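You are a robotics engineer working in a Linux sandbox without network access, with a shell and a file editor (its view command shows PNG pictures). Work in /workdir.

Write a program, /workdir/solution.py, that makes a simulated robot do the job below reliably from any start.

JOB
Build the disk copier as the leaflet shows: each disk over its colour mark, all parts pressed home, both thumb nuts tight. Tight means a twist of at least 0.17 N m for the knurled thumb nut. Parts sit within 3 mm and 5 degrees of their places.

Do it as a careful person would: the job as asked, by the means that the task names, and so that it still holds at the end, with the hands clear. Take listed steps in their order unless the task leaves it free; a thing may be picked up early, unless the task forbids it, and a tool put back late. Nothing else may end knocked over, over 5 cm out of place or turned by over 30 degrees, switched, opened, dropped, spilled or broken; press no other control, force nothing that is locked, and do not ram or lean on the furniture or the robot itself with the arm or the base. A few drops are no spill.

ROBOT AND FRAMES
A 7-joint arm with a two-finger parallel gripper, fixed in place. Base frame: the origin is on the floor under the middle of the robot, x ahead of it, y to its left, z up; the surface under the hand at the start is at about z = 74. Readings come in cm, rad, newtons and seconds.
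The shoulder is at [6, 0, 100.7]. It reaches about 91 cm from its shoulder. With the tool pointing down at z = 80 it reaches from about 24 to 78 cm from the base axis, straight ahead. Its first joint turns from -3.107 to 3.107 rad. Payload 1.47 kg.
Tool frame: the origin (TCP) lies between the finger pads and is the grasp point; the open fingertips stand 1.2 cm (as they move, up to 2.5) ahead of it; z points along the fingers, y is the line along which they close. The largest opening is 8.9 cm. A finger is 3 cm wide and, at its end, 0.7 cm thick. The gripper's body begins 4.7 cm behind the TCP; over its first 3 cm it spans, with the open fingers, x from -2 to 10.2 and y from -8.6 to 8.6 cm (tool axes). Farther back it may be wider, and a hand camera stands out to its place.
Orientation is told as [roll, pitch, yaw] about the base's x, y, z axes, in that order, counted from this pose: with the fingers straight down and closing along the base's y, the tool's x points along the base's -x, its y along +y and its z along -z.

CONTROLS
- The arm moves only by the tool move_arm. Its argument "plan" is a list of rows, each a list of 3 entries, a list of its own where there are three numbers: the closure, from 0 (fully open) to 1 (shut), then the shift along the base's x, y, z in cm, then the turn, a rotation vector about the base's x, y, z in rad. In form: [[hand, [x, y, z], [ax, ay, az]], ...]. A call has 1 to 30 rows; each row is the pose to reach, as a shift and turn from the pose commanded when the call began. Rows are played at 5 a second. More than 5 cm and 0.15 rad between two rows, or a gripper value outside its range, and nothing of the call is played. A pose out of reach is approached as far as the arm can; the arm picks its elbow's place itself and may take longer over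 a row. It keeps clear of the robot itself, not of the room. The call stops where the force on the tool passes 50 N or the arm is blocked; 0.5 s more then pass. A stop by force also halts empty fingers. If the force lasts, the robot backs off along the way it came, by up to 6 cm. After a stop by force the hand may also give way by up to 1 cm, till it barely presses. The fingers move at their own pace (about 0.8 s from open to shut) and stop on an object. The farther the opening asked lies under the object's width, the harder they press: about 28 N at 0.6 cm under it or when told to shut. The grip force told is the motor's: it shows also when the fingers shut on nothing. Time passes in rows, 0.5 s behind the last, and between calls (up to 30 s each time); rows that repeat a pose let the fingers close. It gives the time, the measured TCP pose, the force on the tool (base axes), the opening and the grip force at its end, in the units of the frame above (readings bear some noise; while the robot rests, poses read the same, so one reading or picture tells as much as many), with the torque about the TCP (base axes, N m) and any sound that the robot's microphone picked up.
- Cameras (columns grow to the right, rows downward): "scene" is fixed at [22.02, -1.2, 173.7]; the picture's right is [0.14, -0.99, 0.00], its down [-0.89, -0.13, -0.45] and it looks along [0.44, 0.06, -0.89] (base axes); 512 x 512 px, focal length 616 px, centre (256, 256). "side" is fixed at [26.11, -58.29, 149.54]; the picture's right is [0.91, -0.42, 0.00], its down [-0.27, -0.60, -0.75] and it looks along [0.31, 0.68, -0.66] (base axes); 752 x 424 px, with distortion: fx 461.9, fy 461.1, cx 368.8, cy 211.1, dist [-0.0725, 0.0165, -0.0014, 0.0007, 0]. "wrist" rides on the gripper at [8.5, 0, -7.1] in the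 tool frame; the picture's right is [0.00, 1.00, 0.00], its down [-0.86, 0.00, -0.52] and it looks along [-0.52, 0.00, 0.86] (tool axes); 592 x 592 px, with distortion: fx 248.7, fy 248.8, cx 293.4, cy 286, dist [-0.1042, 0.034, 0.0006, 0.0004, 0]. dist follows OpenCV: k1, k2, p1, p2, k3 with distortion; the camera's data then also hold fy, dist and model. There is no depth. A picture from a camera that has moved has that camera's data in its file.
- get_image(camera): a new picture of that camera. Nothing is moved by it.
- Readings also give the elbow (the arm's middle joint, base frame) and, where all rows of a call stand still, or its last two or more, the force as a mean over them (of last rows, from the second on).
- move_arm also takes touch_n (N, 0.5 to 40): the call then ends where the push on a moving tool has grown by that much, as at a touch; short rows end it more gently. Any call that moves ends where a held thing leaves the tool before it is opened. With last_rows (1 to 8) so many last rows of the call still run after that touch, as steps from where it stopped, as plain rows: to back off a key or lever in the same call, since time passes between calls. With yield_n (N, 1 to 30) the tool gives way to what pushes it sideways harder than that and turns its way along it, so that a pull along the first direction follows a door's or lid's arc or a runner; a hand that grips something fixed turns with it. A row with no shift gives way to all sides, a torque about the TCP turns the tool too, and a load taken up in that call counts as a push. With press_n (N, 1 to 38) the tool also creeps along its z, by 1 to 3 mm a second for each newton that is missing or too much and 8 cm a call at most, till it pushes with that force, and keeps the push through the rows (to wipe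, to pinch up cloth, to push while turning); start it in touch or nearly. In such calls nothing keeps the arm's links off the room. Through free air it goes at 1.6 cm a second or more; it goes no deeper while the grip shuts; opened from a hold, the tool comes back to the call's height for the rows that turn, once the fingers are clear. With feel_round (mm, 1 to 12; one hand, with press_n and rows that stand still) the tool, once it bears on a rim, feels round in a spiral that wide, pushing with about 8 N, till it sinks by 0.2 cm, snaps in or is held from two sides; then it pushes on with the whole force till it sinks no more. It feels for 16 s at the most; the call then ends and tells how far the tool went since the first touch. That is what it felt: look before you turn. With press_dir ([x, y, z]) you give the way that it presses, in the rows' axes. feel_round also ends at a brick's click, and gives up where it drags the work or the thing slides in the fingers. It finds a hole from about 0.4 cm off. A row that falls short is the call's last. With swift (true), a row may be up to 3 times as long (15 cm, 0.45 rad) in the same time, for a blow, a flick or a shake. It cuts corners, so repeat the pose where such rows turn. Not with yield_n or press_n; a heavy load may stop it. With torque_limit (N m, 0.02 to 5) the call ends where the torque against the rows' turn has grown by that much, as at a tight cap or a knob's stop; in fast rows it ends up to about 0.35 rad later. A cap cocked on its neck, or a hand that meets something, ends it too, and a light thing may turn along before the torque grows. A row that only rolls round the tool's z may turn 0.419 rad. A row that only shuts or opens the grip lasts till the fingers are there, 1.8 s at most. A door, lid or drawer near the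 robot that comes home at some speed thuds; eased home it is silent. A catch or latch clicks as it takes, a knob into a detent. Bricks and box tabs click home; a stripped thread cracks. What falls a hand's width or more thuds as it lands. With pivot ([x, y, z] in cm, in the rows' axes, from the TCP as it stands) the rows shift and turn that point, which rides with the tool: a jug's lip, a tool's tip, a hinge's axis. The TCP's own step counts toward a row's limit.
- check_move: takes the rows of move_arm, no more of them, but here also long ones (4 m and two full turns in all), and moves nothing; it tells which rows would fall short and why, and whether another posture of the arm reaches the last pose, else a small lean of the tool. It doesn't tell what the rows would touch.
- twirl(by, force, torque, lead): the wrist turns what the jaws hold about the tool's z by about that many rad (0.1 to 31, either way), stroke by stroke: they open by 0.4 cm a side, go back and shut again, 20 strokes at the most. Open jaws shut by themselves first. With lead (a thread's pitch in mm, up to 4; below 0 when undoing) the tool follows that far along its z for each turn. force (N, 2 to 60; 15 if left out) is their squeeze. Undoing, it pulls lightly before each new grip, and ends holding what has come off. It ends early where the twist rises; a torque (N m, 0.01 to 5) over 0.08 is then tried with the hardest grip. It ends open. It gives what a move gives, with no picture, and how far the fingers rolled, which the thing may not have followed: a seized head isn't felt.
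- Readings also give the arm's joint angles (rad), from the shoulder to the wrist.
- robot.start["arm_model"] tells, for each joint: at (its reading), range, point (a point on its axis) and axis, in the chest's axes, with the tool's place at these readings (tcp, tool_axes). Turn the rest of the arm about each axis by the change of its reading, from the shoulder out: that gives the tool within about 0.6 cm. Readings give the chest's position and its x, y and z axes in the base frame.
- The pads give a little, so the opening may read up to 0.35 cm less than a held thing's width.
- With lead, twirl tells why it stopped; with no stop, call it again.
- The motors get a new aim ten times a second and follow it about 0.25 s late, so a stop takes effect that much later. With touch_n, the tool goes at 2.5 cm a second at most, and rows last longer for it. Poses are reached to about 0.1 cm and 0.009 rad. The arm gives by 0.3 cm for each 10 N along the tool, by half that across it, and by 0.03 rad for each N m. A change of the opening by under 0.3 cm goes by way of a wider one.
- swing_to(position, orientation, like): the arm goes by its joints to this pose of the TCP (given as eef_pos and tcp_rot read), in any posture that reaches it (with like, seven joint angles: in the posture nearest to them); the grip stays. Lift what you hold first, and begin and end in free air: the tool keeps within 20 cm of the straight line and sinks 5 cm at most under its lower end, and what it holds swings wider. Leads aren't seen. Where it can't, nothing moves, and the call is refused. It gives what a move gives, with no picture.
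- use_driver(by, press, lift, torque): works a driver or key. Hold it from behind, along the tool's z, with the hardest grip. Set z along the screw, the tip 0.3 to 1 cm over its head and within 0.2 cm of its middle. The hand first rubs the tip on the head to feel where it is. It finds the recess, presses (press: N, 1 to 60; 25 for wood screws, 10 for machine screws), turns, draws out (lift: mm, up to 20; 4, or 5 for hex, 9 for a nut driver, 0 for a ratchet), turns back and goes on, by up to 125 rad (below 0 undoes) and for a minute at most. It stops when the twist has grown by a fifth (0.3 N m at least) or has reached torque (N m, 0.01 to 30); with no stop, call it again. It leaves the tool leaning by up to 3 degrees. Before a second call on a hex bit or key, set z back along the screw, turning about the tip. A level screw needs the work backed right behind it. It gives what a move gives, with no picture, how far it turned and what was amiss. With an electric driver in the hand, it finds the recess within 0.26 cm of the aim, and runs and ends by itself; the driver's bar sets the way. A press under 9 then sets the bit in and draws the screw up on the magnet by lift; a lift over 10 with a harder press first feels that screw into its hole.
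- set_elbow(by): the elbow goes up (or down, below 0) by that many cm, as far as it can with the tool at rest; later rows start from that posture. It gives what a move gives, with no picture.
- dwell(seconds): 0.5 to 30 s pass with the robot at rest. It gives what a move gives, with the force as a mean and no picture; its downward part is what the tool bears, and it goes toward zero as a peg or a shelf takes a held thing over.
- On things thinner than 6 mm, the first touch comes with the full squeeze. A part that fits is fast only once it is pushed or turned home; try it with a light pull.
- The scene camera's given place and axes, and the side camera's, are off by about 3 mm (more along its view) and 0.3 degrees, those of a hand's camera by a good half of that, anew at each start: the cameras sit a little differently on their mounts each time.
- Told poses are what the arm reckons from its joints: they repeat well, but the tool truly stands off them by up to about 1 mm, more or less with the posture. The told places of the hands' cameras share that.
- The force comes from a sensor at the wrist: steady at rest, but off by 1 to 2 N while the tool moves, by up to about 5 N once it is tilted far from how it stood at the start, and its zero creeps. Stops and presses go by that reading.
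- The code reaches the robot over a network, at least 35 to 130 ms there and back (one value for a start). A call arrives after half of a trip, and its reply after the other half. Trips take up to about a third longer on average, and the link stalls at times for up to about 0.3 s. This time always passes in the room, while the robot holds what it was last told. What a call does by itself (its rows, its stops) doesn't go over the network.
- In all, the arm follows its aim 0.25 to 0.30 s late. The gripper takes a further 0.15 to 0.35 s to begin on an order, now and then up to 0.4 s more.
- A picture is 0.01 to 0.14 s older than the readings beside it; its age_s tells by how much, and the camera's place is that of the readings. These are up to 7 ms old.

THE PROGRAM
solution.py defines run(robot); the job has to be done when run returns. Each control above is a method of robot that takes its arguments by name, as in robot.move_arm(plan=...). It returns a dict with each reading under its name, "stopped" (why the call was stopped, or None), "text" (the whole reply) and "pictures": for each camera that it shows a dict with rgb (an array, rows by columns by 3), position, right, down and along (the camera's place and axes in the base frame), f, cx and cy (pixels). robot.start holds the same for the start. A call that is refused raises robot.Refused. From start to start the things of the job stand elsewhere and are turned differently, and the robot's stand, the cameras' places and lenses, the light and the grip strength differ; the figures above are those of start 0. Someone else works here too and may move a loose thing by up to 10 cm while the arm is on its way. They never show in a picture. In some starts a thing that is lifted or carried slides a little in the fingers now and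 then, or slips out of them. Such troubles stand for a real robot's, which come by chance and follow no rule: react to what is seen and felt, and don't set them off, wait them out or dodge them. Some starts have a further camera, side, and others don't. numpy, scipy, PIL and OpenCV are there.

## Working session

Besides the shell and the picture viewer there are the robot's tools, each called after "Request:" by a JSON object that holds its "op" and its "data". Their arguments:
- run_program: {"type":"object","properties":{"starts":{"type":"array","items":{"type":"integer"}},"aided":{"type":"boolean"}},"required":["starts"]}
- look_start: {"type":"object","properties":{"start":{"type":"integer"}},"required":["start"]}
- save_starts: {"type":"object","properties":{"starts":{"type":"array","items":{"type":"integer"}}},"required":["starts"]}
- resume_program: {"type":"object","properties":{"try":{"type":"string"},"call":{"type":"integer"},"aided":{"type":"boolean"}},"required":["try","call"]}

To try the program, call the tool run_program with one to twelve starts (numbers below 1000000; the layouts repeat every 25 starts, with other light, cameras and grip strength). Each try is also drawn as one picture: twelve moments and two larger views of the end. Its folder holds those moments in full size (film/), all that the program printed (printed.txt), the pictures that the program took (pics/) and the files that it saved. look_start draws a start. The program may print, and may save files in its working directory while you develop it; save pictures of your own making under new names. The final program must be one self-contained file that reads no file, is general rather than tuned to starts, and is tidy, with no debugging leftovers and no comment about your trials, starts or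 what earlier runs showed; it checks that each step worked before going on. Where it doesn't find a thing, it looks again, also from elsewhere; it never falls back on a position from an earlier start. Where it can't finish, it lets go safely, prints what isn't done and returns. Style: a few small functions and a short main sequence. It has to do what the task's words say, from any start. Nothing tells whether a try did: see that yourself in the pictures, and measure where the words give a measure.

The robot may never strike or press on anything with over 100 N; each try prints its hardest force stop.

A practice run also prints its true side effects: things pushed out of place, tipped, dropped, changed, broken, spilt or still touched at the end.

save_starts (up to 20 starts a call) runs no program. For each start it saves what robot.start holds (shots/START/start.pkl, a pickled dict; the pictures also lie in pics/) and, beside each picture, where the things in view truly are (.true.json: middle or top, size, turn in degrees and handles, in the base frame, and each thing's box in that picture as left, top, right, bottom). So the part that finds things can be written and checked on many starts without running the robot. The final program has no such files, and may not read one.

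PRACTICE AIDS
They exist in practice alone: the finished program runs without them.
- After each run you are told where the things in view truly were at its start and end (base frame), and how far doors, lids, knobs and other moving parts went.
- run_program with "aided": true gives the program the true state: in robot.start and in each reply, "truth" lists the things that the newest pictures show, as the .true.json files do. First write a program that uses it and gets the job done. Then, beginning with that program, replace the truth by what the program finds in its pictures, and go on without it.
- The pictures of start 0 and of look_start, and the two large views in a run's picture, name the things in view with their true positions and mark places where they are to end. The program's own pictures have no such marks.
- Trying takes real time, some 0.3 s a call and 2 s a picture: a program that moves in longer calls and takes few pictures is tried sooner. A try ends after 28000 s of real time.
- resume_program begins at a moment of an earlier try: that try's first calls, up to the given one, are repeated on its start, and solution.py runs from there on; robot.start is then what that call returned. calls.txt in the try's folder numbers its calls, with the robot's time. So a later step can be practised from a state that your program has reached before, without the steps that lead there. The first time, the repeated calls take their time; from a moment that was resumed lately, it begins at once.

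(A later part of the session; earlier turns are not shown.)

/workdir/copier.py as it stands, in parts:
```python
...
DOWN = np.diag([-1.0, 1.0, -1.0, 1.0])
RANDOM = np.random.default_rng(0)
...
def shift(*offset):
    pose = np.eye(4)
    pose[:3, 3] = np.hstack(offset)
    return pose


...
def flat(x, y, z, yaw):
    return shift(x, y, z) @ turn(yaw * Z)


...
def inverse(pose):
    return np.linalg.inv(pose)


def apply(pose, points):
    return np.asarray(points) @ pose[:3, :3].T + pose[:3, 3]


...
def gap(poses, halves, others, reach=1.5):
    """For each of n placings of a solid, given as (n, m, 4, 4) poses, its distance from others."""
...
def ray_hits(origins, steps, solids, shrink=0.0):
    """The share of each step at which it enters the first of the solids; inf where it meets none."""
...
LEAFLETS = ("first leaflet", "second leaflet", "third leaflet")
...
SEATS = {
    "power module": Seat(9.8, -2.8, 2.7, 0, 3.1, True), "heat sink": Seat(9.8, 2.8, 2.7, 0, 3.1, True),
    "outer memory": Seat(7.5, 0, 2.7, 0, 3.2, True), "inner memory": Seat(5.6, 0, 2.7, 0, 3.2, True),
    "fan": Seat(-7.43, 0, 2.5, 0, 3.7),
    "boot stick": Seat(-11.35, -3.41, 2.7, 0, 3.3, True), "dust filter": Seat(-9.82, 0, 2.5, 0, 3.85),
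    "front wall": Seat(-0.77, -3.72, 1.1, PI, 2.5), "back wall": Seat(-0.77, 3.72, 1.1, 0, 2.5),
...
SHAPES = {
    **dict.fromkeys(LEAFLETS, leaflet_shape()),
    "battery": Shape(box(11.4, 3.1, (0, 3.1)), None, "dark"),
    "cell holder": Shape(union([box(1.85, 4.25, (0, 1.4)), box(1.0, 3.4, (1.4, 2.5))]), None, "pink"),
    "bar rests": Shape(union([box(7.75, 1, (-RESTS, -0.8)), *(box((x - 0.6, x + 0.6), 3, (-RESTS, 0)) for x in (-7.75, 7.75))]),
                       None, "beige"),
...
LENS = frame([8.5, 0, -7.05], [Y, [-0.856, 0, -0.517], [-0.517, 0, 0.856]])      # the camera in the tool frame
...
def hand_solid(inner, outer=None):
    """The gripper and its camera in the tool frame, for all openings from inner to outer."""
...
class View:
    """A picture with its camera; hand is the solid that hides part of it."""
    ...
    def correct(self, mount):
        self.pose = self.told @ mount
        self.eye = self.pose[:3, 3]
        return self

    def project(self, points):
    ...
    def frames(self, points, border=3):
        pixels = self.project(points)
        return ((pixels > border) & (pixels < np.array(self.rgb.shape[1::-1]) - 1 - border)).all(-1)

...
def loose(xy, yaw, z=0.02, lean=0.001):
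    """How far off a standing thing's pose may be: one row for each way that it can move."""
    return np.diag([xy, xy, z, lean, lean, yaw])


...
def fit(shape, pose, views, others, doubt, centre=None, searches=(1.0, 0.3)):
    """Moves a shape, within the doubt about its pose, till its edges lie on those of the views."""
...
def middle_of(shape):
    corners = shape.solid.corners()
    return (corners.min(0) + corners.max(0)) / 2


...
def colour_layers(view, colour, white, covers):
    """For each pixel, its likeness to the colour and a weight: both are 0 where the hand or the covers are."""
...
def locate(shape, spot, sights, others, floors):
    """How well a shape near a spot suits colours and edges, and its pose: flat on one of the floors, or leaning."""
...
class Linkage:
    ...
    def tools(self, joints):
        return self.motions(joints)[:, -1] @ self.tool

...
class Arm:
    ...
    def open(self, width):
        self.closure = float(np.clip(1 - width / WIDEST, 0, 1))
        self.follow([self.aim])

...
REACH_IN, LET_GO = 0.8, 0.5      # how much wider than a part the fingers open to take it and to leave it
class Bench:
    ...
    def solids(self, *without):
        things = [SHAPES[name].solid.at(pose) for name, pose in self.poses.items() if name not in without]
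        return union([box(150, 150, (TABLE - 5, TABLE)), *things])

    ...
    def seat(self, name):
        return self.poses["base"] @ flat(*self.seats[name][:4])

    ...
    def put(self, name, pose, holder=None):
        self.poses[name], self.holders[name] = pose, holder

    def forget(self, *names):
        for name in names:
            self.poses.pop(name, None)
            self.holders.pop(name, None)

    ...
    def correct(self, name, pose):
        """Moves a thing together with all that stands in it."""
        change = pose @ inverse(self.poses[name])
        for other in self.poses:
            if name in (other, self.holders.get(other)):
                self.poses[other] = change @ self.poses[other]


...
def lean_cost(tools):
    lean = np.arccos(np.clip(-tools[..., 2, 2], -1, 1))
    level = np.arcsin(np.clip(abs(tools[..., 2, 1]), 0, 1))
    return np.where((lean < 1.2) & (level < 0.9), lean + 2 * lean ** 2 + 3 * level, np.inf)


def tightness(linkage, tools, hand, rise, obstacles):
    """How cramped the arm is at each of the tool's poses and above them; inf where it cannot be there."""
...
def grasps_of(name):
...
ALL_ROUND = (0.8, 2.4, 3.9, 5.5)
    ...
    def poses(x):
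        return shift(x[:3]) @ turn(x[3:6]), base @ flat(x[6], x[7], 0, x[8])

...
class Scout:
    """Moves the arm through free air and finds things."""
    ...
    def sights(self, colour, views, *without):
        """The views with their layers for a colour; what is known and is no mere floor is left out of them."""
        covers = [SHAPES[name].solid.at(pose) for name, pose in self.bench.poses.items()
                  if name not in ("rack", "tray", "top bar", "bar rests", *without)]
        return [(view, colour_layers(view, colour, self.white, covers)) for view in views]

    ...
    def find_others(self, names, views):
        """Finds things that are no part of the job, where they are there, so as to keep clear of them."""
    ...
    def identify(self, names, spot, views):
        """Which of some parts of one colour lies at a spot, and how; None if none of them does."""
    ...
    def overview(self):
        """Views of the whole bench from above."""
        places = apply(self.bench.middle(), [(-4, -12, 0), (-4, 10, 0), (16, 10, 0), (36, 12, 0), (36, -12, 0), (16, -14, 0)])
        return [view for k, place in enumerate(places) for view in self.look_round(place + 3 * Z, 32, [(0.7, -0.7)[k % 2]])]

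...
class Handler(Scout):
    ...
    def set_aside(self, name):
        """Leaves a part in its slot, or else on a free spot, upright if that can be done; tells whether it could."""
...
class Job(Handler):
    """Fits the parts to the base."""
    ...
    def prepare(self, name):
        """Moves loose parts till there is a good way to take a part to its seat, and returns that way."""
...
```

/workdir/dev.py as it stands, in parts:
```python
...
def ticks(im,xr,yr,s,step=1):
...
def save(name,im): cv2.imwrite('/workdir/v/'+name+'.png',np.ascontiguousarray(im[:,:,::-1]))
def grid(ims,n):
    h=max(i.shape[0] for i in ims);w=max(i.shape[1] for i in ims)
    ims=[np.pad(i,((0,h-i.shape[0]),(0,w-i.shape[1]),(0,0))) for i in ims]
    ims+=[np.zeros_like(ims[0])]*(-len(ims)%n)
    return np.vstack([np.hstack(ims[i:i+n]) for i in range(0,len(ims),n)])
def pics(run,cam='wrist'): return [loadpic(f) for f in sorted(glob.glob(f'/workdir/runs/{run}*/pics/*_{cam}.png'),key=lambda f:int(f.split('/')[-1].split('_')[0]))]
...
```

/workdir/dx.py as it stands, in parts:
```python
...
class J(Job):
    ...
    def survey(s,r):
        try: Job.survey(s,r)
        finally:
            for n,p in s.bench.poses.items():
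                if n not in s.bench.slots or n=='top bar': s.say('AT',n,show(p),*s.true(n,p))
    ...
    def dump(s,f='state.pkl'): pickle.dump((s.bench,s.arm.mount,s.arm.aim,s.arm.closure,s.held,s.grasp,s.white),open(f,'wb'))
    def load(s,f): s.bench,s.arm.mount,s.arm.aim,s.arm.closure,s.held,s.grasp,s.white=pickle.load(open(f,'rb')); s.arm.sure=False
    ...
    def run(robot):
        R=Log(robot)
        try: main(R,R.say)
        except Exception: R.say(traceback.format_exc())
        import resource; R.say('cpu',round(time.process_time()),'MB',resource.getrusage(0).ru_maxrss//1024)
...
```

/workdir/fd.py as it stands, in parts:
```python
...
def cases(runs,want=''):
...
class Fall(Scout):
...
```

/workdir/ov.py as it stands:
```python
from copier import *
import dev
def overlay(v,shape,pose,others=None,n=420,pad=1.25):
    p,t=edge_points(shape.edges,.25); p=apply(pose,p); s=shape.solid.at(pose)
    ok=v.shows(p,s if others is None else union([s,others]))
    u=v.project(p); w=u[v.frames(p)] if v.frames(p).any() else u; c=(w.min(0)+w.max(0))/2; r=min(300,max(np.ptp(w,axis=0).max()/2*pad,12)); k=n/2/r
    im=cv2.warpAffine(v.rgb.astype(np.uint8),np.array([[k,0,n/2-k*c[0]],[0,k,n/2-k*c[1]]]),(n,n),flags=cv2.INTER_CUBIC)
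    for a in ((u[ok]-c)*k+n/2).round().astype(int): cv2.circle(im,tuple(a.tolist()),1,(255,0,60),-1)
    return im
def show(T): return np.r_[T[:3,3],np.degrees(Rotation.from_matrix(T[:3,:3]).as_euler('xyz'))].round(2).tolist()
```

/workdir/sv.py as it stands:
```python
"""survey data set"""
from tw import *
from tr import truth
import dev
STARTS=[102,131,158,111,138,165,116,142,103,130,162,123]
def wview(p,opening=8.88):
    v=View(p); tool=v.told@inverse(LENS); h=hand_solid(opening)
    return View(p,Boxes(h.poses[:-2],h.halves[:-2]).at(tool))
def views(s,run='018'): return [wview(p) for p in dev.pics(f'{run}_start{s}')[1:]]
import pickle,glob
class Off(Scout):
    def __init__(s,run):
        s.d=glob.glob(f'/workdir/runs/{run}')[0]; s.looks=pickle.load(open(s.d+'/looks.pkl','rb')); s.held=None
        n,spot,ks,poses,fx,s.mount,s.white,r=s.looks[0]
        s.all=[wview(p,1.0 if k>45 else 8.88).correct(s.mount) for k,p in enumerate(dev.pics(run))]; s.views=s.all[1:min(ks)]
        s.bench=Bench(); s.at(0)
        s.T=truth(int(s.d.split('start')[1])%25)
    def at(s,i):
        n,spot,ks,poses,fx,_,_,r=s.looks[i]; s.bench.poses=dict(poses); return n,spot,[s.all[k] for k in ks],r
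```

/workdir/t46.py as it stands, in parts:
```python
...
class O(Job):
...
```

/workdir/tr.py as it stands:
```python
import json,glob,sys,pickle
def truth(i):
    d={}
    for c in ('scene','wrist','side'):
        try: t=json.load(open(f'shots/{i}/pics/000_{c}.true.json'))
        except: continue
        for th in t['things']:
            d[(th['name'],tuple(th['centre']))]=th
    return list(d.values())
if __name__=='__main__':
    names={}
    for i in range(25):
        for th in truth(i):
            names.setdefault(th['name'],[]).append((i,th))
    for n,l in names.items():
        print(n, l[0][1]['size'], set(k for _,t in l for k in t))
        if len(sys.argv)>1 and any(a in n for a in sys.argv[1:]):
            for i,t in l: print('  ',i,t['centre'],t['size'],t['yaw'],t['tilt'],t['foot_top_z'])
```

View /workdir/v/a.png

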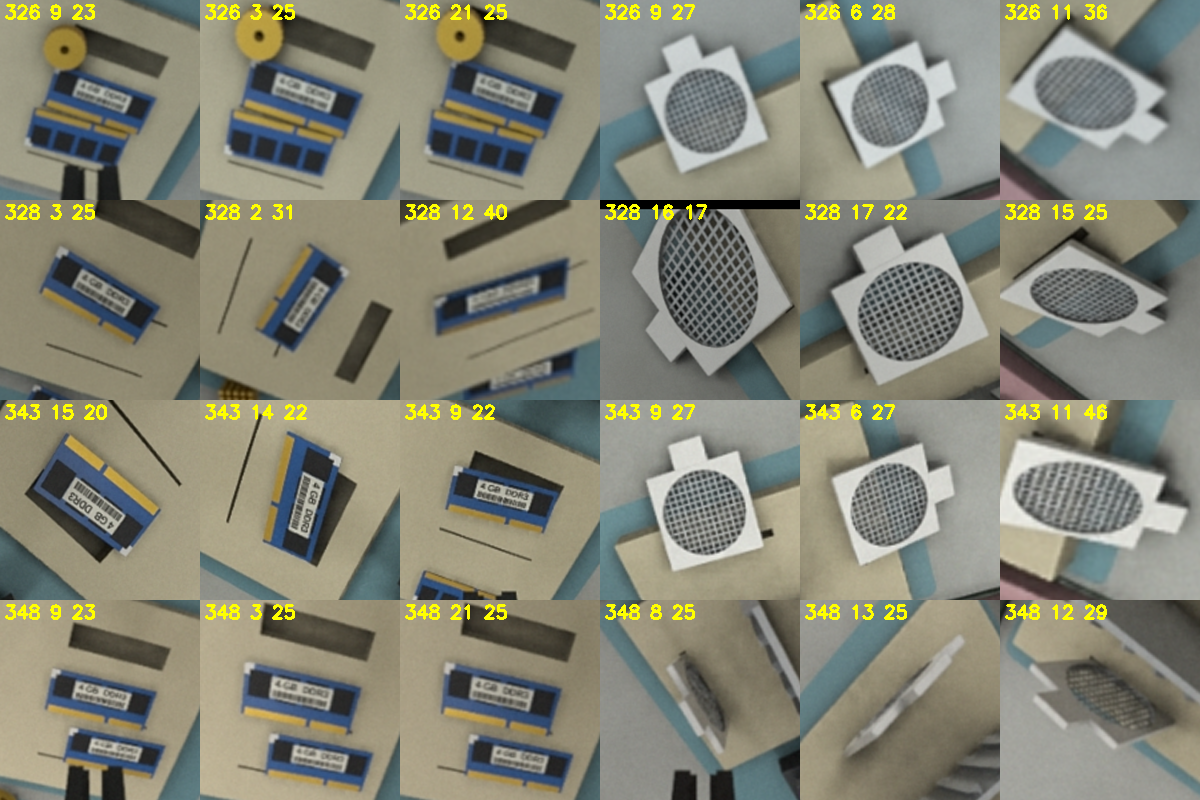

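```bash
cd /workdir && cat t74.out; for s in 326 328 343 348; do echo == $s; grep -a "filter" runs/024_start$s/log.txt | grep -av refit | cut -c1-190; done; cat t55.py; cat build.sh; grep -a "RESULT\|ENDS\|PRINT" runs/028_start3*/log.txt | cut -c1-170 | head -60
```

```text
       right nut 5.4 [-0.25, 0.43, 2.75, 0.0, 0.0, -60.0] -> [58.48, -12.89, 74.0, 0.0, 0.0, 75.0] None
0 True 10
       right nut 5.3 [0.25, 0.43, 2.95, 0.0, 0.0, -120.0] -> [44.99, -7.38, 74.0, 0.0, 0.0, 150.0] None
1 True 11
       right nut 5.5 [-0.69, 0.4, 2.75, -0.0, 0.0, -30.0] -> [58.48, -12.92, 74.0, 0.0, 0.0, 60.0] None
2 True 15
       right nut 5.3 [0.25, -0.43, 2.75, 0.0, 0.0, 120.0] -> [58.49, -12.86, 74.0, 0.0, 0.0, 0.0] None
3 True 14
       right nut 5.3 [0.43, -0.25, 2.95, -0.0, 0.0, -30.0] -> [59.52, -2.98, 74.0, 0.0, 0.0, 0.0] None
4 True 11
       right nut 5.7 [-0.55, -0.95, 2.75, 0.0, 0.0, 60.0] -> [57.6, -2.78, 74.0, 0.0, 0.0, 60.0] None
5 True 11
       right nut 5.5 [0.4, 0.69, 2.75, 0.0, 0.0, -120.0] -> [52.92, -8.29, 74.0, 0.0, 0.0, 30.0] None
6 True 10
       right nut 5.5 [-0.4, -0.69, 2.75, 0.0, 0.0, -120.0] -> [45.04, -7.51, 74.0, 0.0, 0.0, -75.0] None
7 True 9
== 326
STEP dust filter call 704
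PLAN dust filter 3.91 2.12 [-0.0, 0.0, 8.87, 0.0, -7.5, -180.0] 0 cpu 2.9
DROP dust filter 2
PRINT Trouble with the dust filter: dev drop.
AGAIN dust filter call 719
locate dust filter [ 42.8 -31.1  75. ] 4 0.46 [46.73, -22.85, 74.22, 0.28, -90.0, -0.17] T [4.76, 40.26, 1.38] yaw 1.2 tilt 110 cpu 13.8
locate dust filter [ 42.9 -53.   75. ] 4 0.56 [46.66, -56.33, 73.9, -0.01, -37.67, -0.1] T [3.31, 73.72, -1.38] yaw 1.1 tilt 110 cpu 17.3
locate dust filter [ 44.4 -21.1  77.2] 4 0.43 [46.85, -20.41, 74.22, 0.86, -90.0, -0.86] T [4.64, 37.81, 1.38] yaw 1.9 tilt 110 cpu 14.4
locate dust filter [48.4 16.6 76.1] 4 1.17 [51.24, 17.39, 76.86, 178.37, -69.77, -179.11] T [0.01, -0.04, 0.09] yaw 0.1 tilt 110 cpu 9.9
FOUND dust filter [51.24, 17.39, 76.86, 178.37, -69.77, -179.11] None T [0.01, -0.04, 0.09] yaw 0.1 tilt 110
PLAN dust filter inf 0 None None cpu 0.3
ASIDE dust filter
PLAN dust filter inf 0 None None cpu 0.3
PLAN dust filter 11.23 6.16 [2.19, 0.0, 4.82, -180.0, -82.5, -0.0] 3 cpu 3.2
PLAN dust filter inf 0 None None cpu 1.4
ASIDE dust filter
PLAN dust filter inf 0 None None cpu 1.3
PLAN dust filter 11.17 6.16 [2.19, 0.0, 3.31, 180.0, 82.5, 180.0] 3 cpu 2.2
PLAN dust filter inf 0 None None cpu 1.3
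ASIDE dust filter
PLAN dust filter inf 0 None None cpu 1.4
PLAN dust filter 11.15 6.16 [2.19, 0.0, 3.31, 180.0, 82.5, 180.0] 3 cpu 2.4
PLAN dust filter inf 0 None None cpu 0.8
ASIDE dust filter
PLAN dust filter inf 0 None None cpu 0.9
PLAN dust filter 11.16 6.16 [2.19, 0.0, 3.31, 180.0, 82.5, 180.0] 3 cpu 1.8
PLAN dust filter inf 0 None None cpu 1.1
ASIDE dust filter
PLAN dust filter inf 0 None None cpu 0.9
PLAN dust filter 11.15 6.16 [2.19, 0.0, 3.31, 180.0, 82.5, 180.0] 3 cpu 1.3
PLAN dust filter inf 0 None None cpu 0.7
ASIDE dust filter
PLAN dust filter inf 0 None None cpu 0.7
PLAN dust filter 11.14 6.16 [2.19, 0.0, 3.31, 180.0, 82.5, 180.0] 3 cpu 1.3
PRINT Trouble with the dust filter: the fingers cannot get at the dust filter.
RESULT dust filter FAILED
== 328
STEP dust filter call 440
PLAN dust filter 3.9 2.12 [-0.0, 0.0, 8.87, 0.0, -7.5, -180.0] 0 cpu 2.1
DROP dust filter 2
PRINT Trouble with the dust filter: dev drop.
AGAIN dust filter call 456
locate dust filter [43.5  7.8 74.8] 4 0.51 [46.8, 7.11, 74.23, 2.78, 90.0, -177.18] T [4.99, 14.0, 1.47] yaw -1.8 tilt 111 cpu 9.2
locate dust filter [ 42.7 -12.1  75.6] 4 0.54 [43.72, -9.34, 74.23, 89.09, -90.0, 0.91] T [4.18, 34.33, 1.47] yaw 0.1 tilt 111 cpu 13.4
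locate dust filter [50.  20.6 77.1] 4 1.19 [51.51, 21.09, 77.09, -179.03, 68.3, 0.68] T [0.0, -0.02, 0.05] yaw 0.3 tilt 111 cpu 11.8
FOUND dust filter [51.51, 21.09, 77.09, -179.03, 68.3, 0.68] None T [0.0, -0.02, 0.05] yaw 0.3 tilt 111
PLAN dust filter inf 0 None None cpu 0.4
ASIDE dust filter
PLAN dust filter inf 0 None None cpu 0.4
PLAN dust filter 11.11 6.16 [-2.19, 0.0, 4.82, 180.0, -82.5, 180.0] 0 cpu 3.4
PRINT Trouble with the dust filter: it slipped out of the fingers.
RESULT dust filter FAILED
== 343
STEP dust filter call 648
PLAN dust filter 3.06 6.16 [-0.4, 0.0, 5.84, -0.0, -15.0, 180.0] 0 cpu 0.8
DROP dust filter 3
PRINT Trouble with the dust filter: dev drop.
AGAIN dust filter call 664
locate dust filter [ 43.1 -24.3  76. ] 4 0.57 [46.81, -16.06, 73.78, -2.51, -73.94, 2.44] T [4.73, 38.05, 0.85] yaw -2.4 tilt 112 cpu 13.7
locate dust filter [ 42.9 -15.4  74.5] 4 0.54 [43.81, -12.81, 74.23, 107.25, -90.0, -17.3] T [3.99, 38.7, 1.47] yaw 17.3 tilt 112 cpu 14.0
locate dust filter [ 44.2 -33.   76. ] 4 0.47 [44.22, -36.85, 75.25, -52.38, -37.43, -37.95] T [2.82, 55.53, -1.44] yaw 38.0 tilt 112 cpu 15.7
locate dust filter [42.8  8.5 74.5] 4 0.57 [46.7, 3.98, 73.89, 0.35, -36.32, -0.18] T [3.41, 18.04, -1.33] yaw 0.2 tilt 112 cpu 14.9
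locate dust filter [43.  26.6 75.8] 4 0.63 [43.72, 31.8, 74.22, 63.64, -90.0, 26.08] T [4.1, -5.91, 1.48] yaw -26.1 tilt 112 cpu 14.4
locate dust filter [42.8  3.9 74.2] 4 0.56 [46.88, 3.36, 73.8, -5.82, -86.52, 5.92] T [4.81, 18.65, 1.66] yaw -5.9 tilt 112 cpu 12.1
PRINT Trouble with the dust filter: the dust filter was not found.
RESULT dust filter FAILED
== 348
STEP dust filter call 968
PLAN dust filter 3.9 2.12 [-0.0, 0.0, 8.87, 0.0, -7.5, -180.0] 0 cpu 1.5
DROP dust filter 3
PRINT Trouble with the dust filter: dev drop.
AGAIN dust filter call 984
locate dust filter [ 79.1 -51.7  78.1] 2 0.79 [82.08, -51.06, 76.0, 48.81, 76.21, -79.52] T [-28.35, 67.24, 2.29] yaw 79.5 tilt 14 cpu 5.9
locate dust filter [ 78.  -34.7  78.1] 4 1.01 [77.86, -30.33, 74.62, -3.09, -2.78, 179.69] T [-26.75, 43.75, 0.41] yaw 0.3 tilt 14 cpu 13.0
locate dust filter [78.4 -7.6 78.1] 4 1.07 [78.02, -9.87, 74.26, -5.91, -10.66, 179.2] T [-27.43, 23.48, 0.83] yaw 0.8 tilt 14 cpu 10.3
locate dust filter [ 44.4 -34.7  78. ] 4 0.34 [46.33, -36.01, 77.08, -90.0, 0.0, 97.81] T [8.83, 49.74, 1.82] yaw 82.2 tilt 14 cpu 12.4
locate dust filter [ 43.4 -60.7  76.2] 4 0.38 [46.78, -57.53, 73.76, -2.03, -83.61, 2.01] T [8.39, 70.72, 4.71] yaw -2.0 tilt 14 cpu 7.3
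locate dust filter [ 79.7 -41.3  77.8] 2 0.53 [78.51, -38.0, 74.0, -0.0, 0.0, -0.39] T [-27.21, 51.2, 1.01] yaw 0.4 tilt 14 cpu 6.0
PRINT Trouble with the dust filter: the dust filter was not found.
RESULT dust filter FAILED
from fd import *
import copier,sys,time
C=cases(DISKRUNS,'disk')
out=[]
for i in [1,3,4,5,6,7,8,10,11,12,14,15,16,17,18,19,20,21,22,23][int(sys.argv[1])::2]:
    c=C[i]; f=Fall(c); V=f.views(0,10); n=c['name']; sh=SHAPES[n]; t=time.process_time()
    S=f.sights(sh.colour,V); others=f.bench.solids(); home=f.bench.home(n)[0]
    if c['T']: spot=c['T'][0]+RANDOM.normal(size=3)*.7
    else: spot=apply(search(sh,S,lattice(home,9,(0.5,2,4,6.5),1.0),others,count=3000)[0],middle_of(sh))
    V=[v for v in V if v.shows(spot[None],others)[0]][-5:]; S=f.sights(sh.colour,V)
    starts = lattice(shift(spot + 0.6 * Z), 0.7, [0], 0.7).reshape(-1, 3)
    floors = np.unique((starts[:, 2] - ray_hits(starts, -Z, others)).round(1))
    m,p=locate(sh,spot,S,others,floors); k=fit(sh,p,V,others,loose(.05,.01,.05,.01))
    print(i,n,len(V),c['T'] and c['T'][1],round(m,2),round(k.share,2),show(p),None if not c['T'] else round(np.linalg.norm(apply(p,middle_of(sh))-c['T'][0]),2),round(time.process_time()-t),flush=True)
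    im=overlay(V[-2],sh,p,others,n=300); cv2.putText(im,str(i),(4,18),0,.6,(255,0,255),2); out.append(im)
dev.save('ab'[int(sys.argv[1])],dev.grid(out,5))
#!/bin/sh
cd /workdir; cat src/[0-9]*.py > copier.py
runs/028_start326/log.txt:RESULT dust filter ok
runs/028_start326/log.txt:PRINT Trouble with the front wall: dev drop.
runs/028_start326/log.txt:PRINT Trouble with the back wall: dev drop.
runs/028_start326/log.txt:PRINT Trouble with the back wall: the fingers did not get the back wall.
runs/028_start326/log.txt:ENDS back wall [56.61, -8.36, 79.2, -90.0, -90.0, 0.0]
runs/028_start326/log.txt:ENDS -> [56.75, 0.41, 79.18, -82.46, 89.97, -172.98] T [-0.01, 0.08, 0.02] yaw -7.0 tilt 90
runs/028_start326/log.txt:PRINT Trouble with the back wall: the back wall is not where it was.
runs/028_start326/log.txt:PRINT Trouble with the front wall: the back wall could not be fitted.
runs/028_start326/log.txt:PRINT Trouble with the back wall: the fingers did not get the back wall.
runs/028_start326/log.txt:PRINT Trouble with the back wall: the back wall was not found.
runs/028_start326/log.txt:PRINT Trouble with the back wall: the back wall was not found.
runs/028_start326/log.txt:PRINT Trouble with the front wall: the back wall could not be fitted.
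runs/028_start326/log.txt:RESULT front wall FAILED the front wall could not be fitted
runs/028_start326/log.txt:    try: j.install(name); say('RESULT',name,'ok'); print(name,'ok'); j.find_popped()
runs/028_start327/log.txt:RESULT dust filter ok
runs/028_start327/log.txt:PRINT Trouble with the front wall: dev drop.
runs/028_start327/log.txt:PRINT Trouble with the back wall: dev drop.
runs/028_start327/log.txt:ENDS back wall [41.14, 0.49, 79.2, -0.0, 90.0, 0.0]
runs/028_start327/log.txt:ENDS -> [41.21, 0.46, 79.19, -76.85, 89.99, -81.66] T [0.02, 0.01, 0.0] yaw -12.3 tilt 90
runs/028_start327/log.txt:PRINT Trouble with the front wall: the fingers cannot get at the front wall.
runs/028_start327/log.txt:ENDS front wall [59.37, -34.46, 76.0, -90.0, 0.0, 135.0]
runs/028_start327/log.txt:ENDS -> [59.28, -34.45, 76.02, -90.0, -0.0, 135.89] T [0.09, 0.11, -0.02] yaw 0.1 tilt 90
runs/028_start327/log.txt:ENDS front wall [59.37, -34.46, 76.0, -90.0, 0.0, 135.0]
runs/028_start327/log.txt:ENDS -> [59.4, -34.52, 76.02, -90.0, -0.0, 134.97] T [0.01, 0.03, -0.02] yaw 0.0 tilt 90
runs/028_start327/log.txt:ENDS front wall [59.37, -34.46, 76.0, -90.0, 0.0, 135.0]
runs/028_start327/log.txt:ENDS -> [59.29, -34.51, 76.02, -90.0, -0.0, 135.85] T [0.08, 0.07, -0.02] yaw 0.1 tilt 90
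runs/028_start327/log.txt:ENDS front wall [59.37, -34.46, 76.0, -90.0, 0.0, 135.0]
runs/028_start327/log.txt:ENDS -> [59.29, -34.48, 76.02, -90.0, 0.0, 135.53] T [0.09, 0.12, -0.02] yaw 0.5 tilt 90
runs/028_start327/log.txt:ENDS front wall [59.37, -34.46, 76.0, -90.0, 0.0, 135.0]
runs/028_start327/log.txt:ENDS -> [59.29, -34.47, 76.03, -90.0, 0.0, 135.56] T [-0.01, 0.11, -0.03] yaw 0.4 tilt 90
runs/028_start327/log.txt:ENDS front wall [59.37, -34.46, 76.0, -90.0, 0.0, 135.0]
runs/028_start327/log.txt:ENDS -> [59.32, -34.5, 76.04, -90.0, 0.0, 135.4] T [0.07, 0.04, -0.04] yaw 0.6 tilt 90
runs/028_start327/log.txt:PRINT Trouble with the front wall: the fingers cannot get at the front wall.
runs/028_start327/log.txt:RESULT front wall FAILED the front wall could not be fitted
runs/028_start328/log.txt:RESULT power module ok
runs/028_start328/log.txt:RESULT heat sink ok
runs/028_start328/log.txt:RESULT outer memory ok
runs/028_start328/log.txt:RESULT inner memory ok
runs/028_start328/log.txt:PRINT Trouble with the inner memory: the inner memory does not go home.
runs/028_start328/log.txt:PRINT Trouble with the inner memory: the inner memory was not found.
runs/028_start328/log.txt:PRINT Trouble with the inner memory: the inner memory was not found.
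runs/028_start328/log.txt:RESULT inner memory FAILED the inner memory could not be fitted
runs/028_start333/log.txt:RESULT dust filter ok
runs/028_start333/log.txt:PRINT Trouble with the front wall: dev drop.
runs/028_start333/log.txt:PRINT Trouble with the back wall: dev drop.
runs/028_start333/log.txt:ENDS back wall [52.65, -22.11, 81.0, 135.0, 90.0, 0.0]
runs/028_start333/log.txt:ENDS -> [46.53, -28.41, 80.98, -54.77, -89.99, -80.11] T [0.01, 0.05, 0.02] yaw 34.1 tilt 90
runs/028_start333/log.txt:ENDS front wall [49.4, -20.68, 76.0, -90.0, 0.0, 180.0]
runs/028_start333/log.txt:ENDS -> [49.44, -20.67, 75.99, -90.0, 0.0, 179.35] T [0.01, 0.17, 0.01] yaw -0.4 tilt 90
runs/028_start333/log.txt:ENDS front wall [49.4, -20.68, 76.0, -90.0, 0.0, 180.0]
runs/028_start333/log.txt:ENDS -> [49.41, -20.7, 75.99, -90.0, 0.0, -179.84] T [-0.02, 0.1, 0.01] yaw -0.2 tilt 90
runs/028_start333/log.txt:PRINT Trouble with the front wall: the fingers cannot get at the front wall.
runs/028_start333/log.txt:PRINT Trouble with the front wall: the fingers cannot get at the front wall.
runs/028_start333/log.txt:RESULT front wall FAILED the front wall could not be fitted
runs/028_start335/log.txt:RESULT dust filter ok
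runs/028_start335/log.txt:PRINT Trouble with the front wall: dev drop.
runs/028_start335/log.txt:PRINT Trouble with the back wall: dev drop.
runs/028_start335/log.txt:ENDS back wall [58.42, -3.46, 79.2, 135.0, 90.0, 0.0]
runs/028_start335/log.txt:ENDS -> [52.32, -9.79, 79.17, -60.67, -89.99, -74.58] T [-0.0, -0.05, 0.03] yaw 28.6 tilt 90
runs/028_start335/log.txt:PRINT Trouble with the back wall: the back wall is not where it was.
```

```bash
cd /workdir && cat > rp.py <<'E'
"""replays the survey of a run from its pictures"""
from dx import *
import sys,dev,warnings; warnings.simplefilter('ignore')
from sv import wview
class RP(Job):
    def __init__(s,run):
        n=int(run.split('start')[1]); st=pickle.load(open(f'shots/{n%25}/start.pkl','rb'))
        st['pictures']['scene']=dev.pics(run,'scene')[0]
        Job.__init__(s,type('R',(),{'start':st})()); s.P=dev.pics(run); s.k=0
        s.arm.open=lambda w:None; s.arm.look=s.look
    def look(s): s.k+=1; return wview(s.P[s.k]).correct(s.arm.mount)
    def travel(s,p): pass
    def look_round(s,target,distance,sides,*w):
        out=[]
        while len(out)<len(sides):
            v=wview(s.P[s.k+1]); u=v.project(target)
            if np.linalg.norm(u-v.centre)>25: break
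            out.append(s.look())
        return out
    def find_parts(s,v): pass
if __name__=='__main__':
    r=RP(sys.argv[1]); r.survey(56)
    for n,p in r.bench.poses.items():
        if n not in r.bench.slots: print(n,show(p))
    pickle.dump((r.bench,r.arm.mount,r.arm.aim,0,None,None,r.white),open(f'runs/{sys.argv[1]}/state_0.pkl','wb')); print(r.k)
E
(time python rp.py 032_start810) > rp1.out 2>&1 &
(time python rp.py 032_start818) > rp2.out 2>&1; wait; cat rp1.out rp2.out
```

```text
tray [57.26, -24.54, 74.0, -0.01, -0.04, -91.09]
rack [62.26, 22.61, 74.0, 0.04, 0.08, -90.14]
bar rests [65.39, -1.08, 75.18, 0.0, 0.01, 94.87]
base [43.75, 5.82, 74.0, -0.02, -0.01, 4.27]
first leaflet [78.61, -6.29, 74.0, 0.0, 0.0, -88.02]
second leaflet [79.91, -60.9, 74.0, 0.0, 0.0, -89.69]
third leaflet [74.29, 69.32, 74.0, 0.0, 0.0, -89.84]
battery [53.65, -56.35, 74.0, 0.0, 0.0, -90.7]
cell holder [60.95, -37.86, 74.0, 0.0, 0.0, 77.37]
18

real	0m33.442s
user	0m31.842s
sys	0m0.946s
tray [61.91, -24.53, 74.0, 0.0, -0.03, -88.14]
rack [62.15, 22.54, 74.0, 0.04, 0.06, -90.18]
bar rests [68.58, -0.32, 75.2, 0.0, 0.0, -87.9]
base [38.5, -5.06, 74.0, 0.0, -0.03, -6.84]
first leaflet [78.25, 2.06, 74.0, 0.0, 0.0, -90.66]
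second leaflet [79.17, -60.21, 74.0, 0.0, 0.0, -91.15]
third leaflet [74.09, 69.28, 74.0, 0.0, 0.0, -90.74]
battery [53.62, -56.26, 74.0, 0.0, 0.0, -88.93]
cell holder [42.67, -40.37, 74.0, 0.0, 0.0, 177.23]
18

real	0m33.383s
user	0m31.605s
sys	0m1.409s
```

```bash
cd /workdir && cat > t75.py <<'E'
from t46 import *
import dev
from sv import wview
from ov import overlay
o=O('runs/032_start810','runs/032_start810/state_0.pkl'); b=o.bench
st=pickle.load(open('runs/032_start810/state_0.pkl','rb'))
for n in SEATS: b.put(n,b.seat(n),'base')
b.put('right nut',flat(65.82,-33.64,74,0))
P=dev.pics('032_start810'); V=[wview(p).correct(st[1]) for p in P[-4:]]
m=fit(SHAPES['right nut'],b.poses['right nut'],V,b.solids('right nut'),loose(.4,.1)); print(show(m.pose),m.share); b.put('right nut',m.pose)
m=fit(SHAPES['tray'],b.poses['tray'],V,b.solids('tray'),loose(.4,.03)); print(show(m.pose),m.share); b.put('tray',m.pose)
dev.save('a',dev.grid([overlay(v,SHAPES['right nut'],b.poses['right nut'],pad=5,n=400) for v in V],2))
print(o.set_aside('right nut'))
E
python t75.py
```

```text
[65.85, -33.61, 74.0, -0.0, 0.0, -0.02] 0.9002557960956274
[57.29, -24.5, 73.97, -0.01, -0.03, -90.92] 0.8069548369687971
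       right nut 5.3 [-0.0, -0.5, 2.95, 0.0, 0.0, 90.0] -> [45.01, -7.43, 74.0, 0.0, 0.0, 0.0] None
True
```

View /workdir/v/a.png

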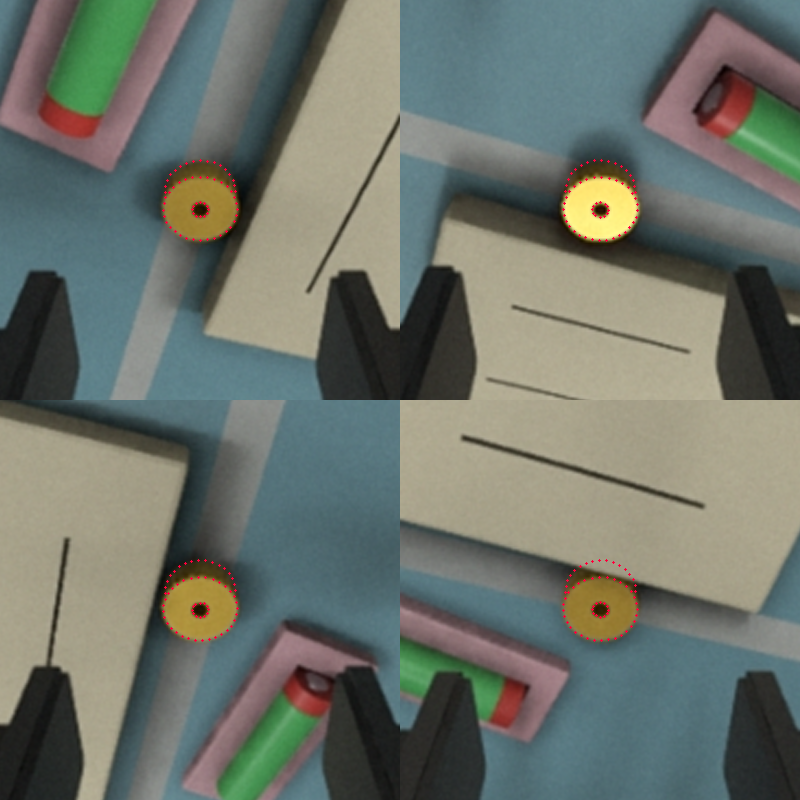

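```bash
cd /workdir && cat > t75.py <<'E'
from t46 import *
import dev
from sv import wview
from ov import overlay
o=O('runs/032_start810','runs/032_start810/state_0.pkl'); b=o.bench
st=pickle.load(open('runs/032_start810/state_0.pkl','rb')); o.white=st[6]; o.undone=[]
for n in SEATS: b.put(n,b.seat(n),'base')
P=dev.pics('032_start810'); V=[wview(p,3.2).correct(st[1]) for p in P[-4:]]
for t in range(int(sys.argv[1])): RANDOM.random()
for t in range(3):
    b.forget('right nut')
    r=o.identify(['right nut'],np.array([65.8,-33.6,74.6]),V); print(show(r[1])); b.put(*r)
    try: print(o.prepare('right nut')[0].cost,flush=True)
    except Trouble as e: print(e,flush=True)
E
python t75.py 0 > a.out & python t75.py 5 > b.out; wait; cat a.out b.out; sed -n '555,625p' runs/032_start810/calls.txt | awk '{printf "%s:%s:%s ", $1,$2,$4}'
```

```text
[65.85, -33.6, 74.0, -0.0, -0.0, 154.75]
       right nut 5.3 [-0.25, 0.43, 2.75, 0.0, 0.0, 120.0] -> [58.49, -12.9, 74.0, 0.0, 0.0, 60.0] None
1.9604573227715887
[65.85, -33.6, 74.0, -0.0, -0.0, 176.21]
       right nut 5.3 [0.0, 0.5, 2.95, 0.0, 0.0, 90.0] -> [51.26, -24.43, 75.8, 0.0, 0.0, 0.0] None
1.9661245635554965
[65.85, -33.6, 74.0, -0.0, -0.0, 174.71]
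       right nut 5.3 [0.0, 0.5, 2.75, 0.0, 0.0, -90.0] -> [52.95, -8.29, 74.0, 0.0, 0.0, 165.0] None
1.9604573227715887
[65.85, -33.6, 74.0, 0.0, -0.0, 176.34]
       right nut 5.3 [0.0, 0.5, 2.95, 0.0, 0.0, -90.0] -> [52.95, -8.29, 74.0, 0.0, 0.0, 0.0] None
1.9604573227715887
[65.85, -33.61, 74.0, 0.0, -0.0, -179.38]
       right nut 5.3 [0.0, 0.5, 2.95, 0.0, 0.0, 90.0] -> [59.34, -4.94, 74.0, 0.0, 0.0, 60.0] None
1.9604573227715887
[65.85, -33.6, 74.0, -0.0, -0.0, 174.36]
       right nut 5.3 [0.0, 0.5, 2.75, 0.0, 0.0, 90.0] -> [58.49, -12.9, 74.0, 0.0, 0.0, 0.0] None
1.9604573227715887
555:1362.8:move_arm 556:1364.3:move_arm 557:1365.9:move_arm 558:1367.3:move_arm 559:1367.5:get_image 560:1399.2:move_arm 561:1401.0:move_arm 562:1402.6:move_arm 563:1403.6:swing_to 564:1409.1:move_arm 565:1410.3:swing_to 566:1411.3:swing_to 567:1411.4:get_image 568:1418.1:move_arm 569:1420.1:move_arm 570:1421.2:swing_to 571:1422.2:swing_to 572:1422.3:get_image 573:1429.0:move_arm 574:1432.0:move_arm 575:1433.2:swing_to 576:1434.3:swing_to 577:1435.4:swing_to 578:1435.5:get_image 579:1442.2:move_arm 580:1444.2:move_arm 581:1445.4:swing_to 582:1446.5:swing_to 583:1446.6:get_image 584:1453.3:move_arm 585:1456.1:move_arm 586:1457.4:swing_to 587:1458.5:swing_to 588:1459.7:swing_to 589:1460.8:swing_to 590:1460.9:get_image 591:1467.6:move_arm 592:1470.6:move_arm 593:1471.8:swing_to 594:1472.9:swing_to 595:1474.0:swing_to 596:1474.1:get_image 597:1487.8:move_arm 598:1490.5:move_arm 599:1491.6:swing_to 600:1492.6:swing_to 601:1492.7:get_image 602:1496.5:move_arm 603:1497.8:swing_to 604:1497.9:get_image 605:1501.6:move_arm 606:1502.8:swing_to 607:1502.9:get_image 608:1506.8:move_arm 609:1508.1:swing_to 610:1508.2:get_image 611:1539.6:move_arm 612:1541.4:move_arm 613:1543.3:move_arm 614:1549.9:move_arm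 615:1551.0:move_arm 616:1552.1:swing_to 617:1552.2:get_image 618:1559.0:move_arm 619:1561.0:move_arm 620:1562.2:swing_to 621:1562.3:get_image 622:1569.0:move_arm 623:1572.0:move_arm 624:1573.2:swing_to 625:1574.3:swing_to 
```

```bash
cd /workdir && cat > t76.py <<'E'
from rp import *
r=RP('032_start810'); st=pickle.load(open('runs/032_start810/state_0.pkl','rb')); r.bench=b=st[0]; r.arm.mount=st[1]; r.white=st[6]
if sys.argv[1]=='a':
    views=[wview(p).correct(st[1]) for p in r.P[1:19]]
    for t in range(8):
        b.forget('battery','cell holder',*LEAFLETS); r.find_others(LEAFLETS,views[:7]); r.find_others(("battery", "cell holder"), views)
        print([show(b.poses[n])[:2]+show(b.poses[n])[5:] if n in b.poses else None for n in (*LEAFLETS,'battery','cell holder')],flush=True)
else:
    for n in SEATS: b.put(n,b.seat(n),'base')
    b.forget('right nut'); r.arm.opening=3.2
    r.travel=lambda p:print('plan',show(p@DOWN)); r.arm.look=lambda:None
    Scout.look_round(r,np.array([65.8,-33.6,74.6]),15.5+2.2*1.11,ALL_ROUND)
    for p in r.P[-4:]: print('real',show(View(p).told@inverse(LENS)@DOWN))
    r.look_round=lambda *a:Scout.look_round(r,*a); r.overview()
    for p in r.P[-10:-4]: print('real',show(View(p).told@inverse(LENS)@DOWN))
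E
python t76.py a > a.out & python t76.py b > b.out; wait; cat a.out b.out
```

```text
[[78.8, -5.99, -88.23], [79.74, -60.66, -90.77], [74.21, 69.49, -90.17], [53.63, -56.3, -89.97], [61.04, -37.82, -103.45]]
[[78.69, -6.04, -88.54], [79.61, -60.71, -90.61], [74.37, 69.25, -90.03], [53.63, -56.38, -90.48], [60.98, -37.85, -102.92]]
[[78.64, -5.94, -88.62], [79.68, -60.71, -90.2], [74.63, 69.12, -92.12], [53.65, -56.34, -90.81], [60.96, -37.84, -103.49]]
[[78.87, -6.04, -88.12], [79.73, -60.78, -90.17], [74.29, 69.73, -90.55], [53.57, -56.42, -89.79], [60.84, -37.82, 76.11]]
[[78.76, -6.01, -87.87], [79.65, -60.8, -90.48], [74.0, 68.98, -90.16], [53.6, -56.35, -90.43], [60.98, -37.8, 76.41]]
[[78.86, -5.84, -87.88], [79.74, -60.74, -90.17], [74.21, 69.32, -89.82], [53.62, -56.32, -90.54], [60.93, -37.84, 76.44]]
[[78.71, -5.93, -88.45], [79.99, -60.91, -89.26], None, [53.59, -56.36, -91.5], [60.94, -37.78, 76.73]]
[[78.93, -5.9, -87.78], [79.58, -60.62, -90.63], [74.11, 69.27, -89.81], [53.56, -56.34, -90.19], [60.96, -37.89, -104.5]]
plan [65.06, -33.82, 82.91, 0.0, 0.0, 16.51]
plan [66.04, -34.34, 82.91, 0.0, 0.0, 108.18]
plan [66.55, -33.41, 82.91, 0.0, 0.0, -165.87]
plan [65.59, -32.85, 82.91, 0.0, 0.0, -74.2]
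real [65.25, -33.84, 83.22, -0.06, 0.11, 16.53]
real [66.26, -34.41, 83.28, 0.13, 0.16, 108.48]
real [66.71, -33.5, 83.22, 0.03, -0.05, -165.89]
real [65.8, -32.89, 83.29, 0.06, -0.1, -74.27]
plan [37.28, -17.33, 105.94, -0.0, -14.32, 63.09]
plan [63.82, 6.95, 97.34, 0.0, 0.0, -38.35]
plan [60.67, -21.2, 97.34, 0.0, 0.0, 23.99]
plan [65.37, -30.39, 97.34, 0.0, 0.0, -71.67]
plan [36.0, -35.09, 97.34, 0.0, 0.0, -2.91]
plan [40.38, -8.29, 97.34, 0.0, 0.0, -62.08]
real [37.82, -16.08, 96.14, 0.02, -25.7, 63.32]
real [63.73, 7.06, 97.3, -0.06, -0.03, -38.4]
real [60.63, -21.13, 97.31, -0.04, 0.05, 24.18]
real [65.39, -30.33, 97.32, -0.02, 0.02, -71.44]
real [36.04, -35.09, 97.28, -0.06, -0.19, -2.76]
real [40.35, -8.24, 97.32, -0.06, -0.13, -61.87]
```

```bash
cd /workdir && cat > t77.py <<'E'
from t46 import *
o=O('runs/032_start810','runs/032_start810/state_0.pkl'); b=o.bench
for n in SEATS: b.put(n,b.seat(n),'base')
G=grasps_of('right nut')[0]; width,tools,hold=G
def feasible(yaw):
    now=flat(65.85,-33.61,74,yaw); b.put('right nut',now)
    ok=lean_cost(now@tools)<np.inf; T=tools[ok]
    snug=hand_solid(width+.1); T=T[gap(T[:,None]@snug.poses,snug.halves,SHAPES['right nut'].solid)>0]
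    return int((tightness(o.linkage,now@T,hand_solid(width,width+REACH_IN),4,b.solids('right nut'))<np.inf).sum())
c,t=b.poses['cell holder'].copy(),b.poses['tray'].copy()
for name,dc,dt in (('nom',0,0),('cell .5',.5,0),('cell 1',1,0),('tray .3',0,.3),('both',.5,.2)):
    b.poses['cell holder']=shift(dc*.7,dc*.7,0)@c; b.poses['tray']=shift(0,-dt,0)@t
    print(name,[feasible(np.radians(y)) for y in (-1,7,14,21)],flush=True)
E
python t77.py
```

```text
nom [122, 100, 72, 88]
cell .5 [94, 52, 54, 84]
cell 1 [62, 15, 24, 56]
tray .3 [86, 42, 16, 46]
both [78, 20, 42, 56]
```

```bash
cd /workdir && cat > t78.py <<'E'
from fd import *
import copier
out=[]
def crop(img,v,p,n=150):
    d=np.linalg.norm(v.eye-p); u=v.project(p); r=250/d*6.5; kk=n/2/r
    return cv2.warpAffine(img,np.array([[kk,0,n/2-kk*u[0]],[0,kk,n/2-kk*u[1]]]),(n,n),flags=cv2.INTER_LINEAR)
def lay(v,col,w): return cv2.cvtColor(np.uint8(255*colour_layers(v,col,w,[])[...,0]),cv2.COLOR_GRAY2RGB)
for c in cases(THIN):
    if not ('filter' in c['name'] or 'inner' in c['name']): continue
    f=Fall(c); vs=f.views(0,22); p=c['T'][0]; l=[]
    for k,v in enumerate(vs):
        d=np.linalg.norm(v.eye-p)
        if v.frames(p[None],60)[0] and ray_hits(v.eye,(p-v.eye)[None],v.hand,-1.5)[0]>1: l.append((d,k))
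    l=sorted(l)
    for d,k in (l[0],l[-1]):
        v=vs[k]; out.append(crop(v.rgb,v,p))
        for col in (('blue','blue frame','gold') if 'mem' in c['name'] else ('white','white frame','pale')): out.append(crop(lay(v,col,f.white),v,p))
dev.save('a',dev.grid(out,8))
E
python t78.py
```

```text
(no output)
```

View /workdir/v/a.png

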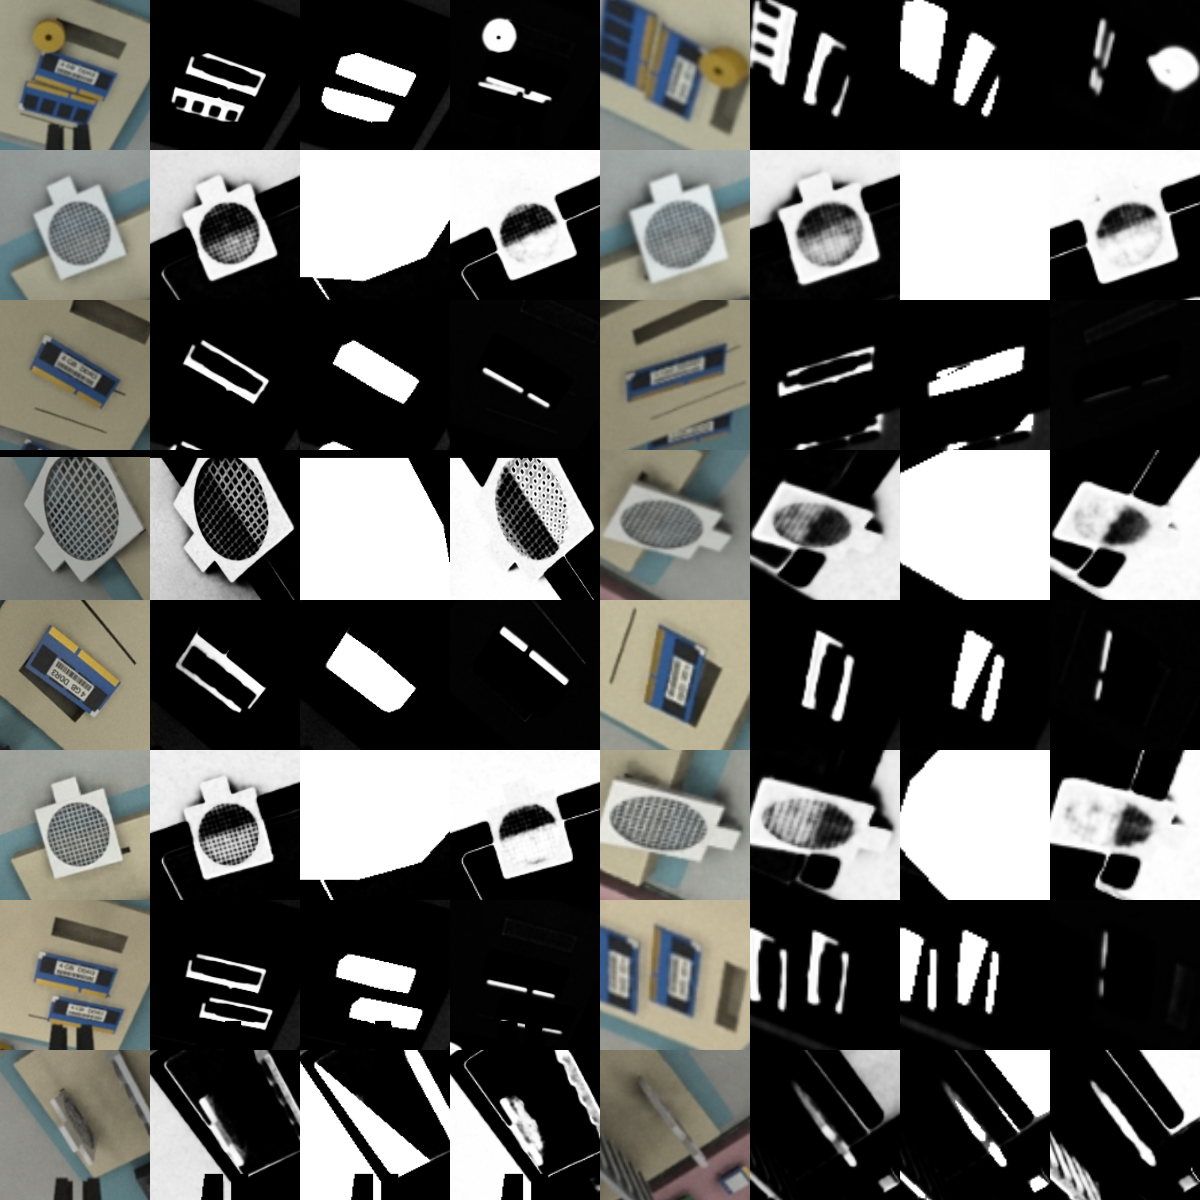

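```bash
cd /workdir && cat > t79.py <<'E'
from fd import *
import copier,time
sh=SHAPES['inner memory']._replace(colour='blue frame')
out=[]
C=[c for c in cases(THIN,'inner')]
for c in C[1:3]:
    f=Fall(c); vs=f.views(0,22); p=c['T'][0]; others=f.bench.solids()
    l=sorted((np.linalg.norm(v.eye-p),k) for k,v in enumerate(vs) if v.frames(p[None],60)[0] and ray_hits(v.eye,(p-v.eye)[None],v.hand,-1.5)[0]>1)
    V=[vs[k] for d,k in l[:4]]; t=time.process_time()
    m,pose=locate(sh,p,f.sights(sh.colour,V),others,[75.8]); print(m,show(pose),apply(pose,middle_of(sh))-p,fit(sh,pose,V,others,loose(.05,.01)).share,time.process_time()-t)
    for v in V[:2]:
        s=np.sign(pose[2,0]); ys=np.arange(-4,4,1/70); zs=np.arange(3.5,-.5,-1/70)
        P=np.stack([np.full((len(zs),len(ys)),.14*s),*np.meshgrid(ys,zs)],-1); uv=v.project(apply(pose,P)).astype(np.float32)
        out.append(dev.ticks(cv2.remap(v.rgb,uv[...,0],uv[...,1],cv2.INTER_CUBIC),(-4,4),(-.5,3.5),70))
dev.save('a',dev.grid(out,2))
E
python t79.py
```

```text
1.3569514786129169 [68.46, -23.17, 75.94, 1.14, 90.0, -98.77] [ 0.004  0.06  -0.064] 0.648753037223945 16.68863877
1.5719848374807257 [68.93, -22.8, 75.95, -138.54, -90.0, 57.31] [ 0.11  -0.02  -0.051] 0.7088873995230194 19.163374925000003
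```

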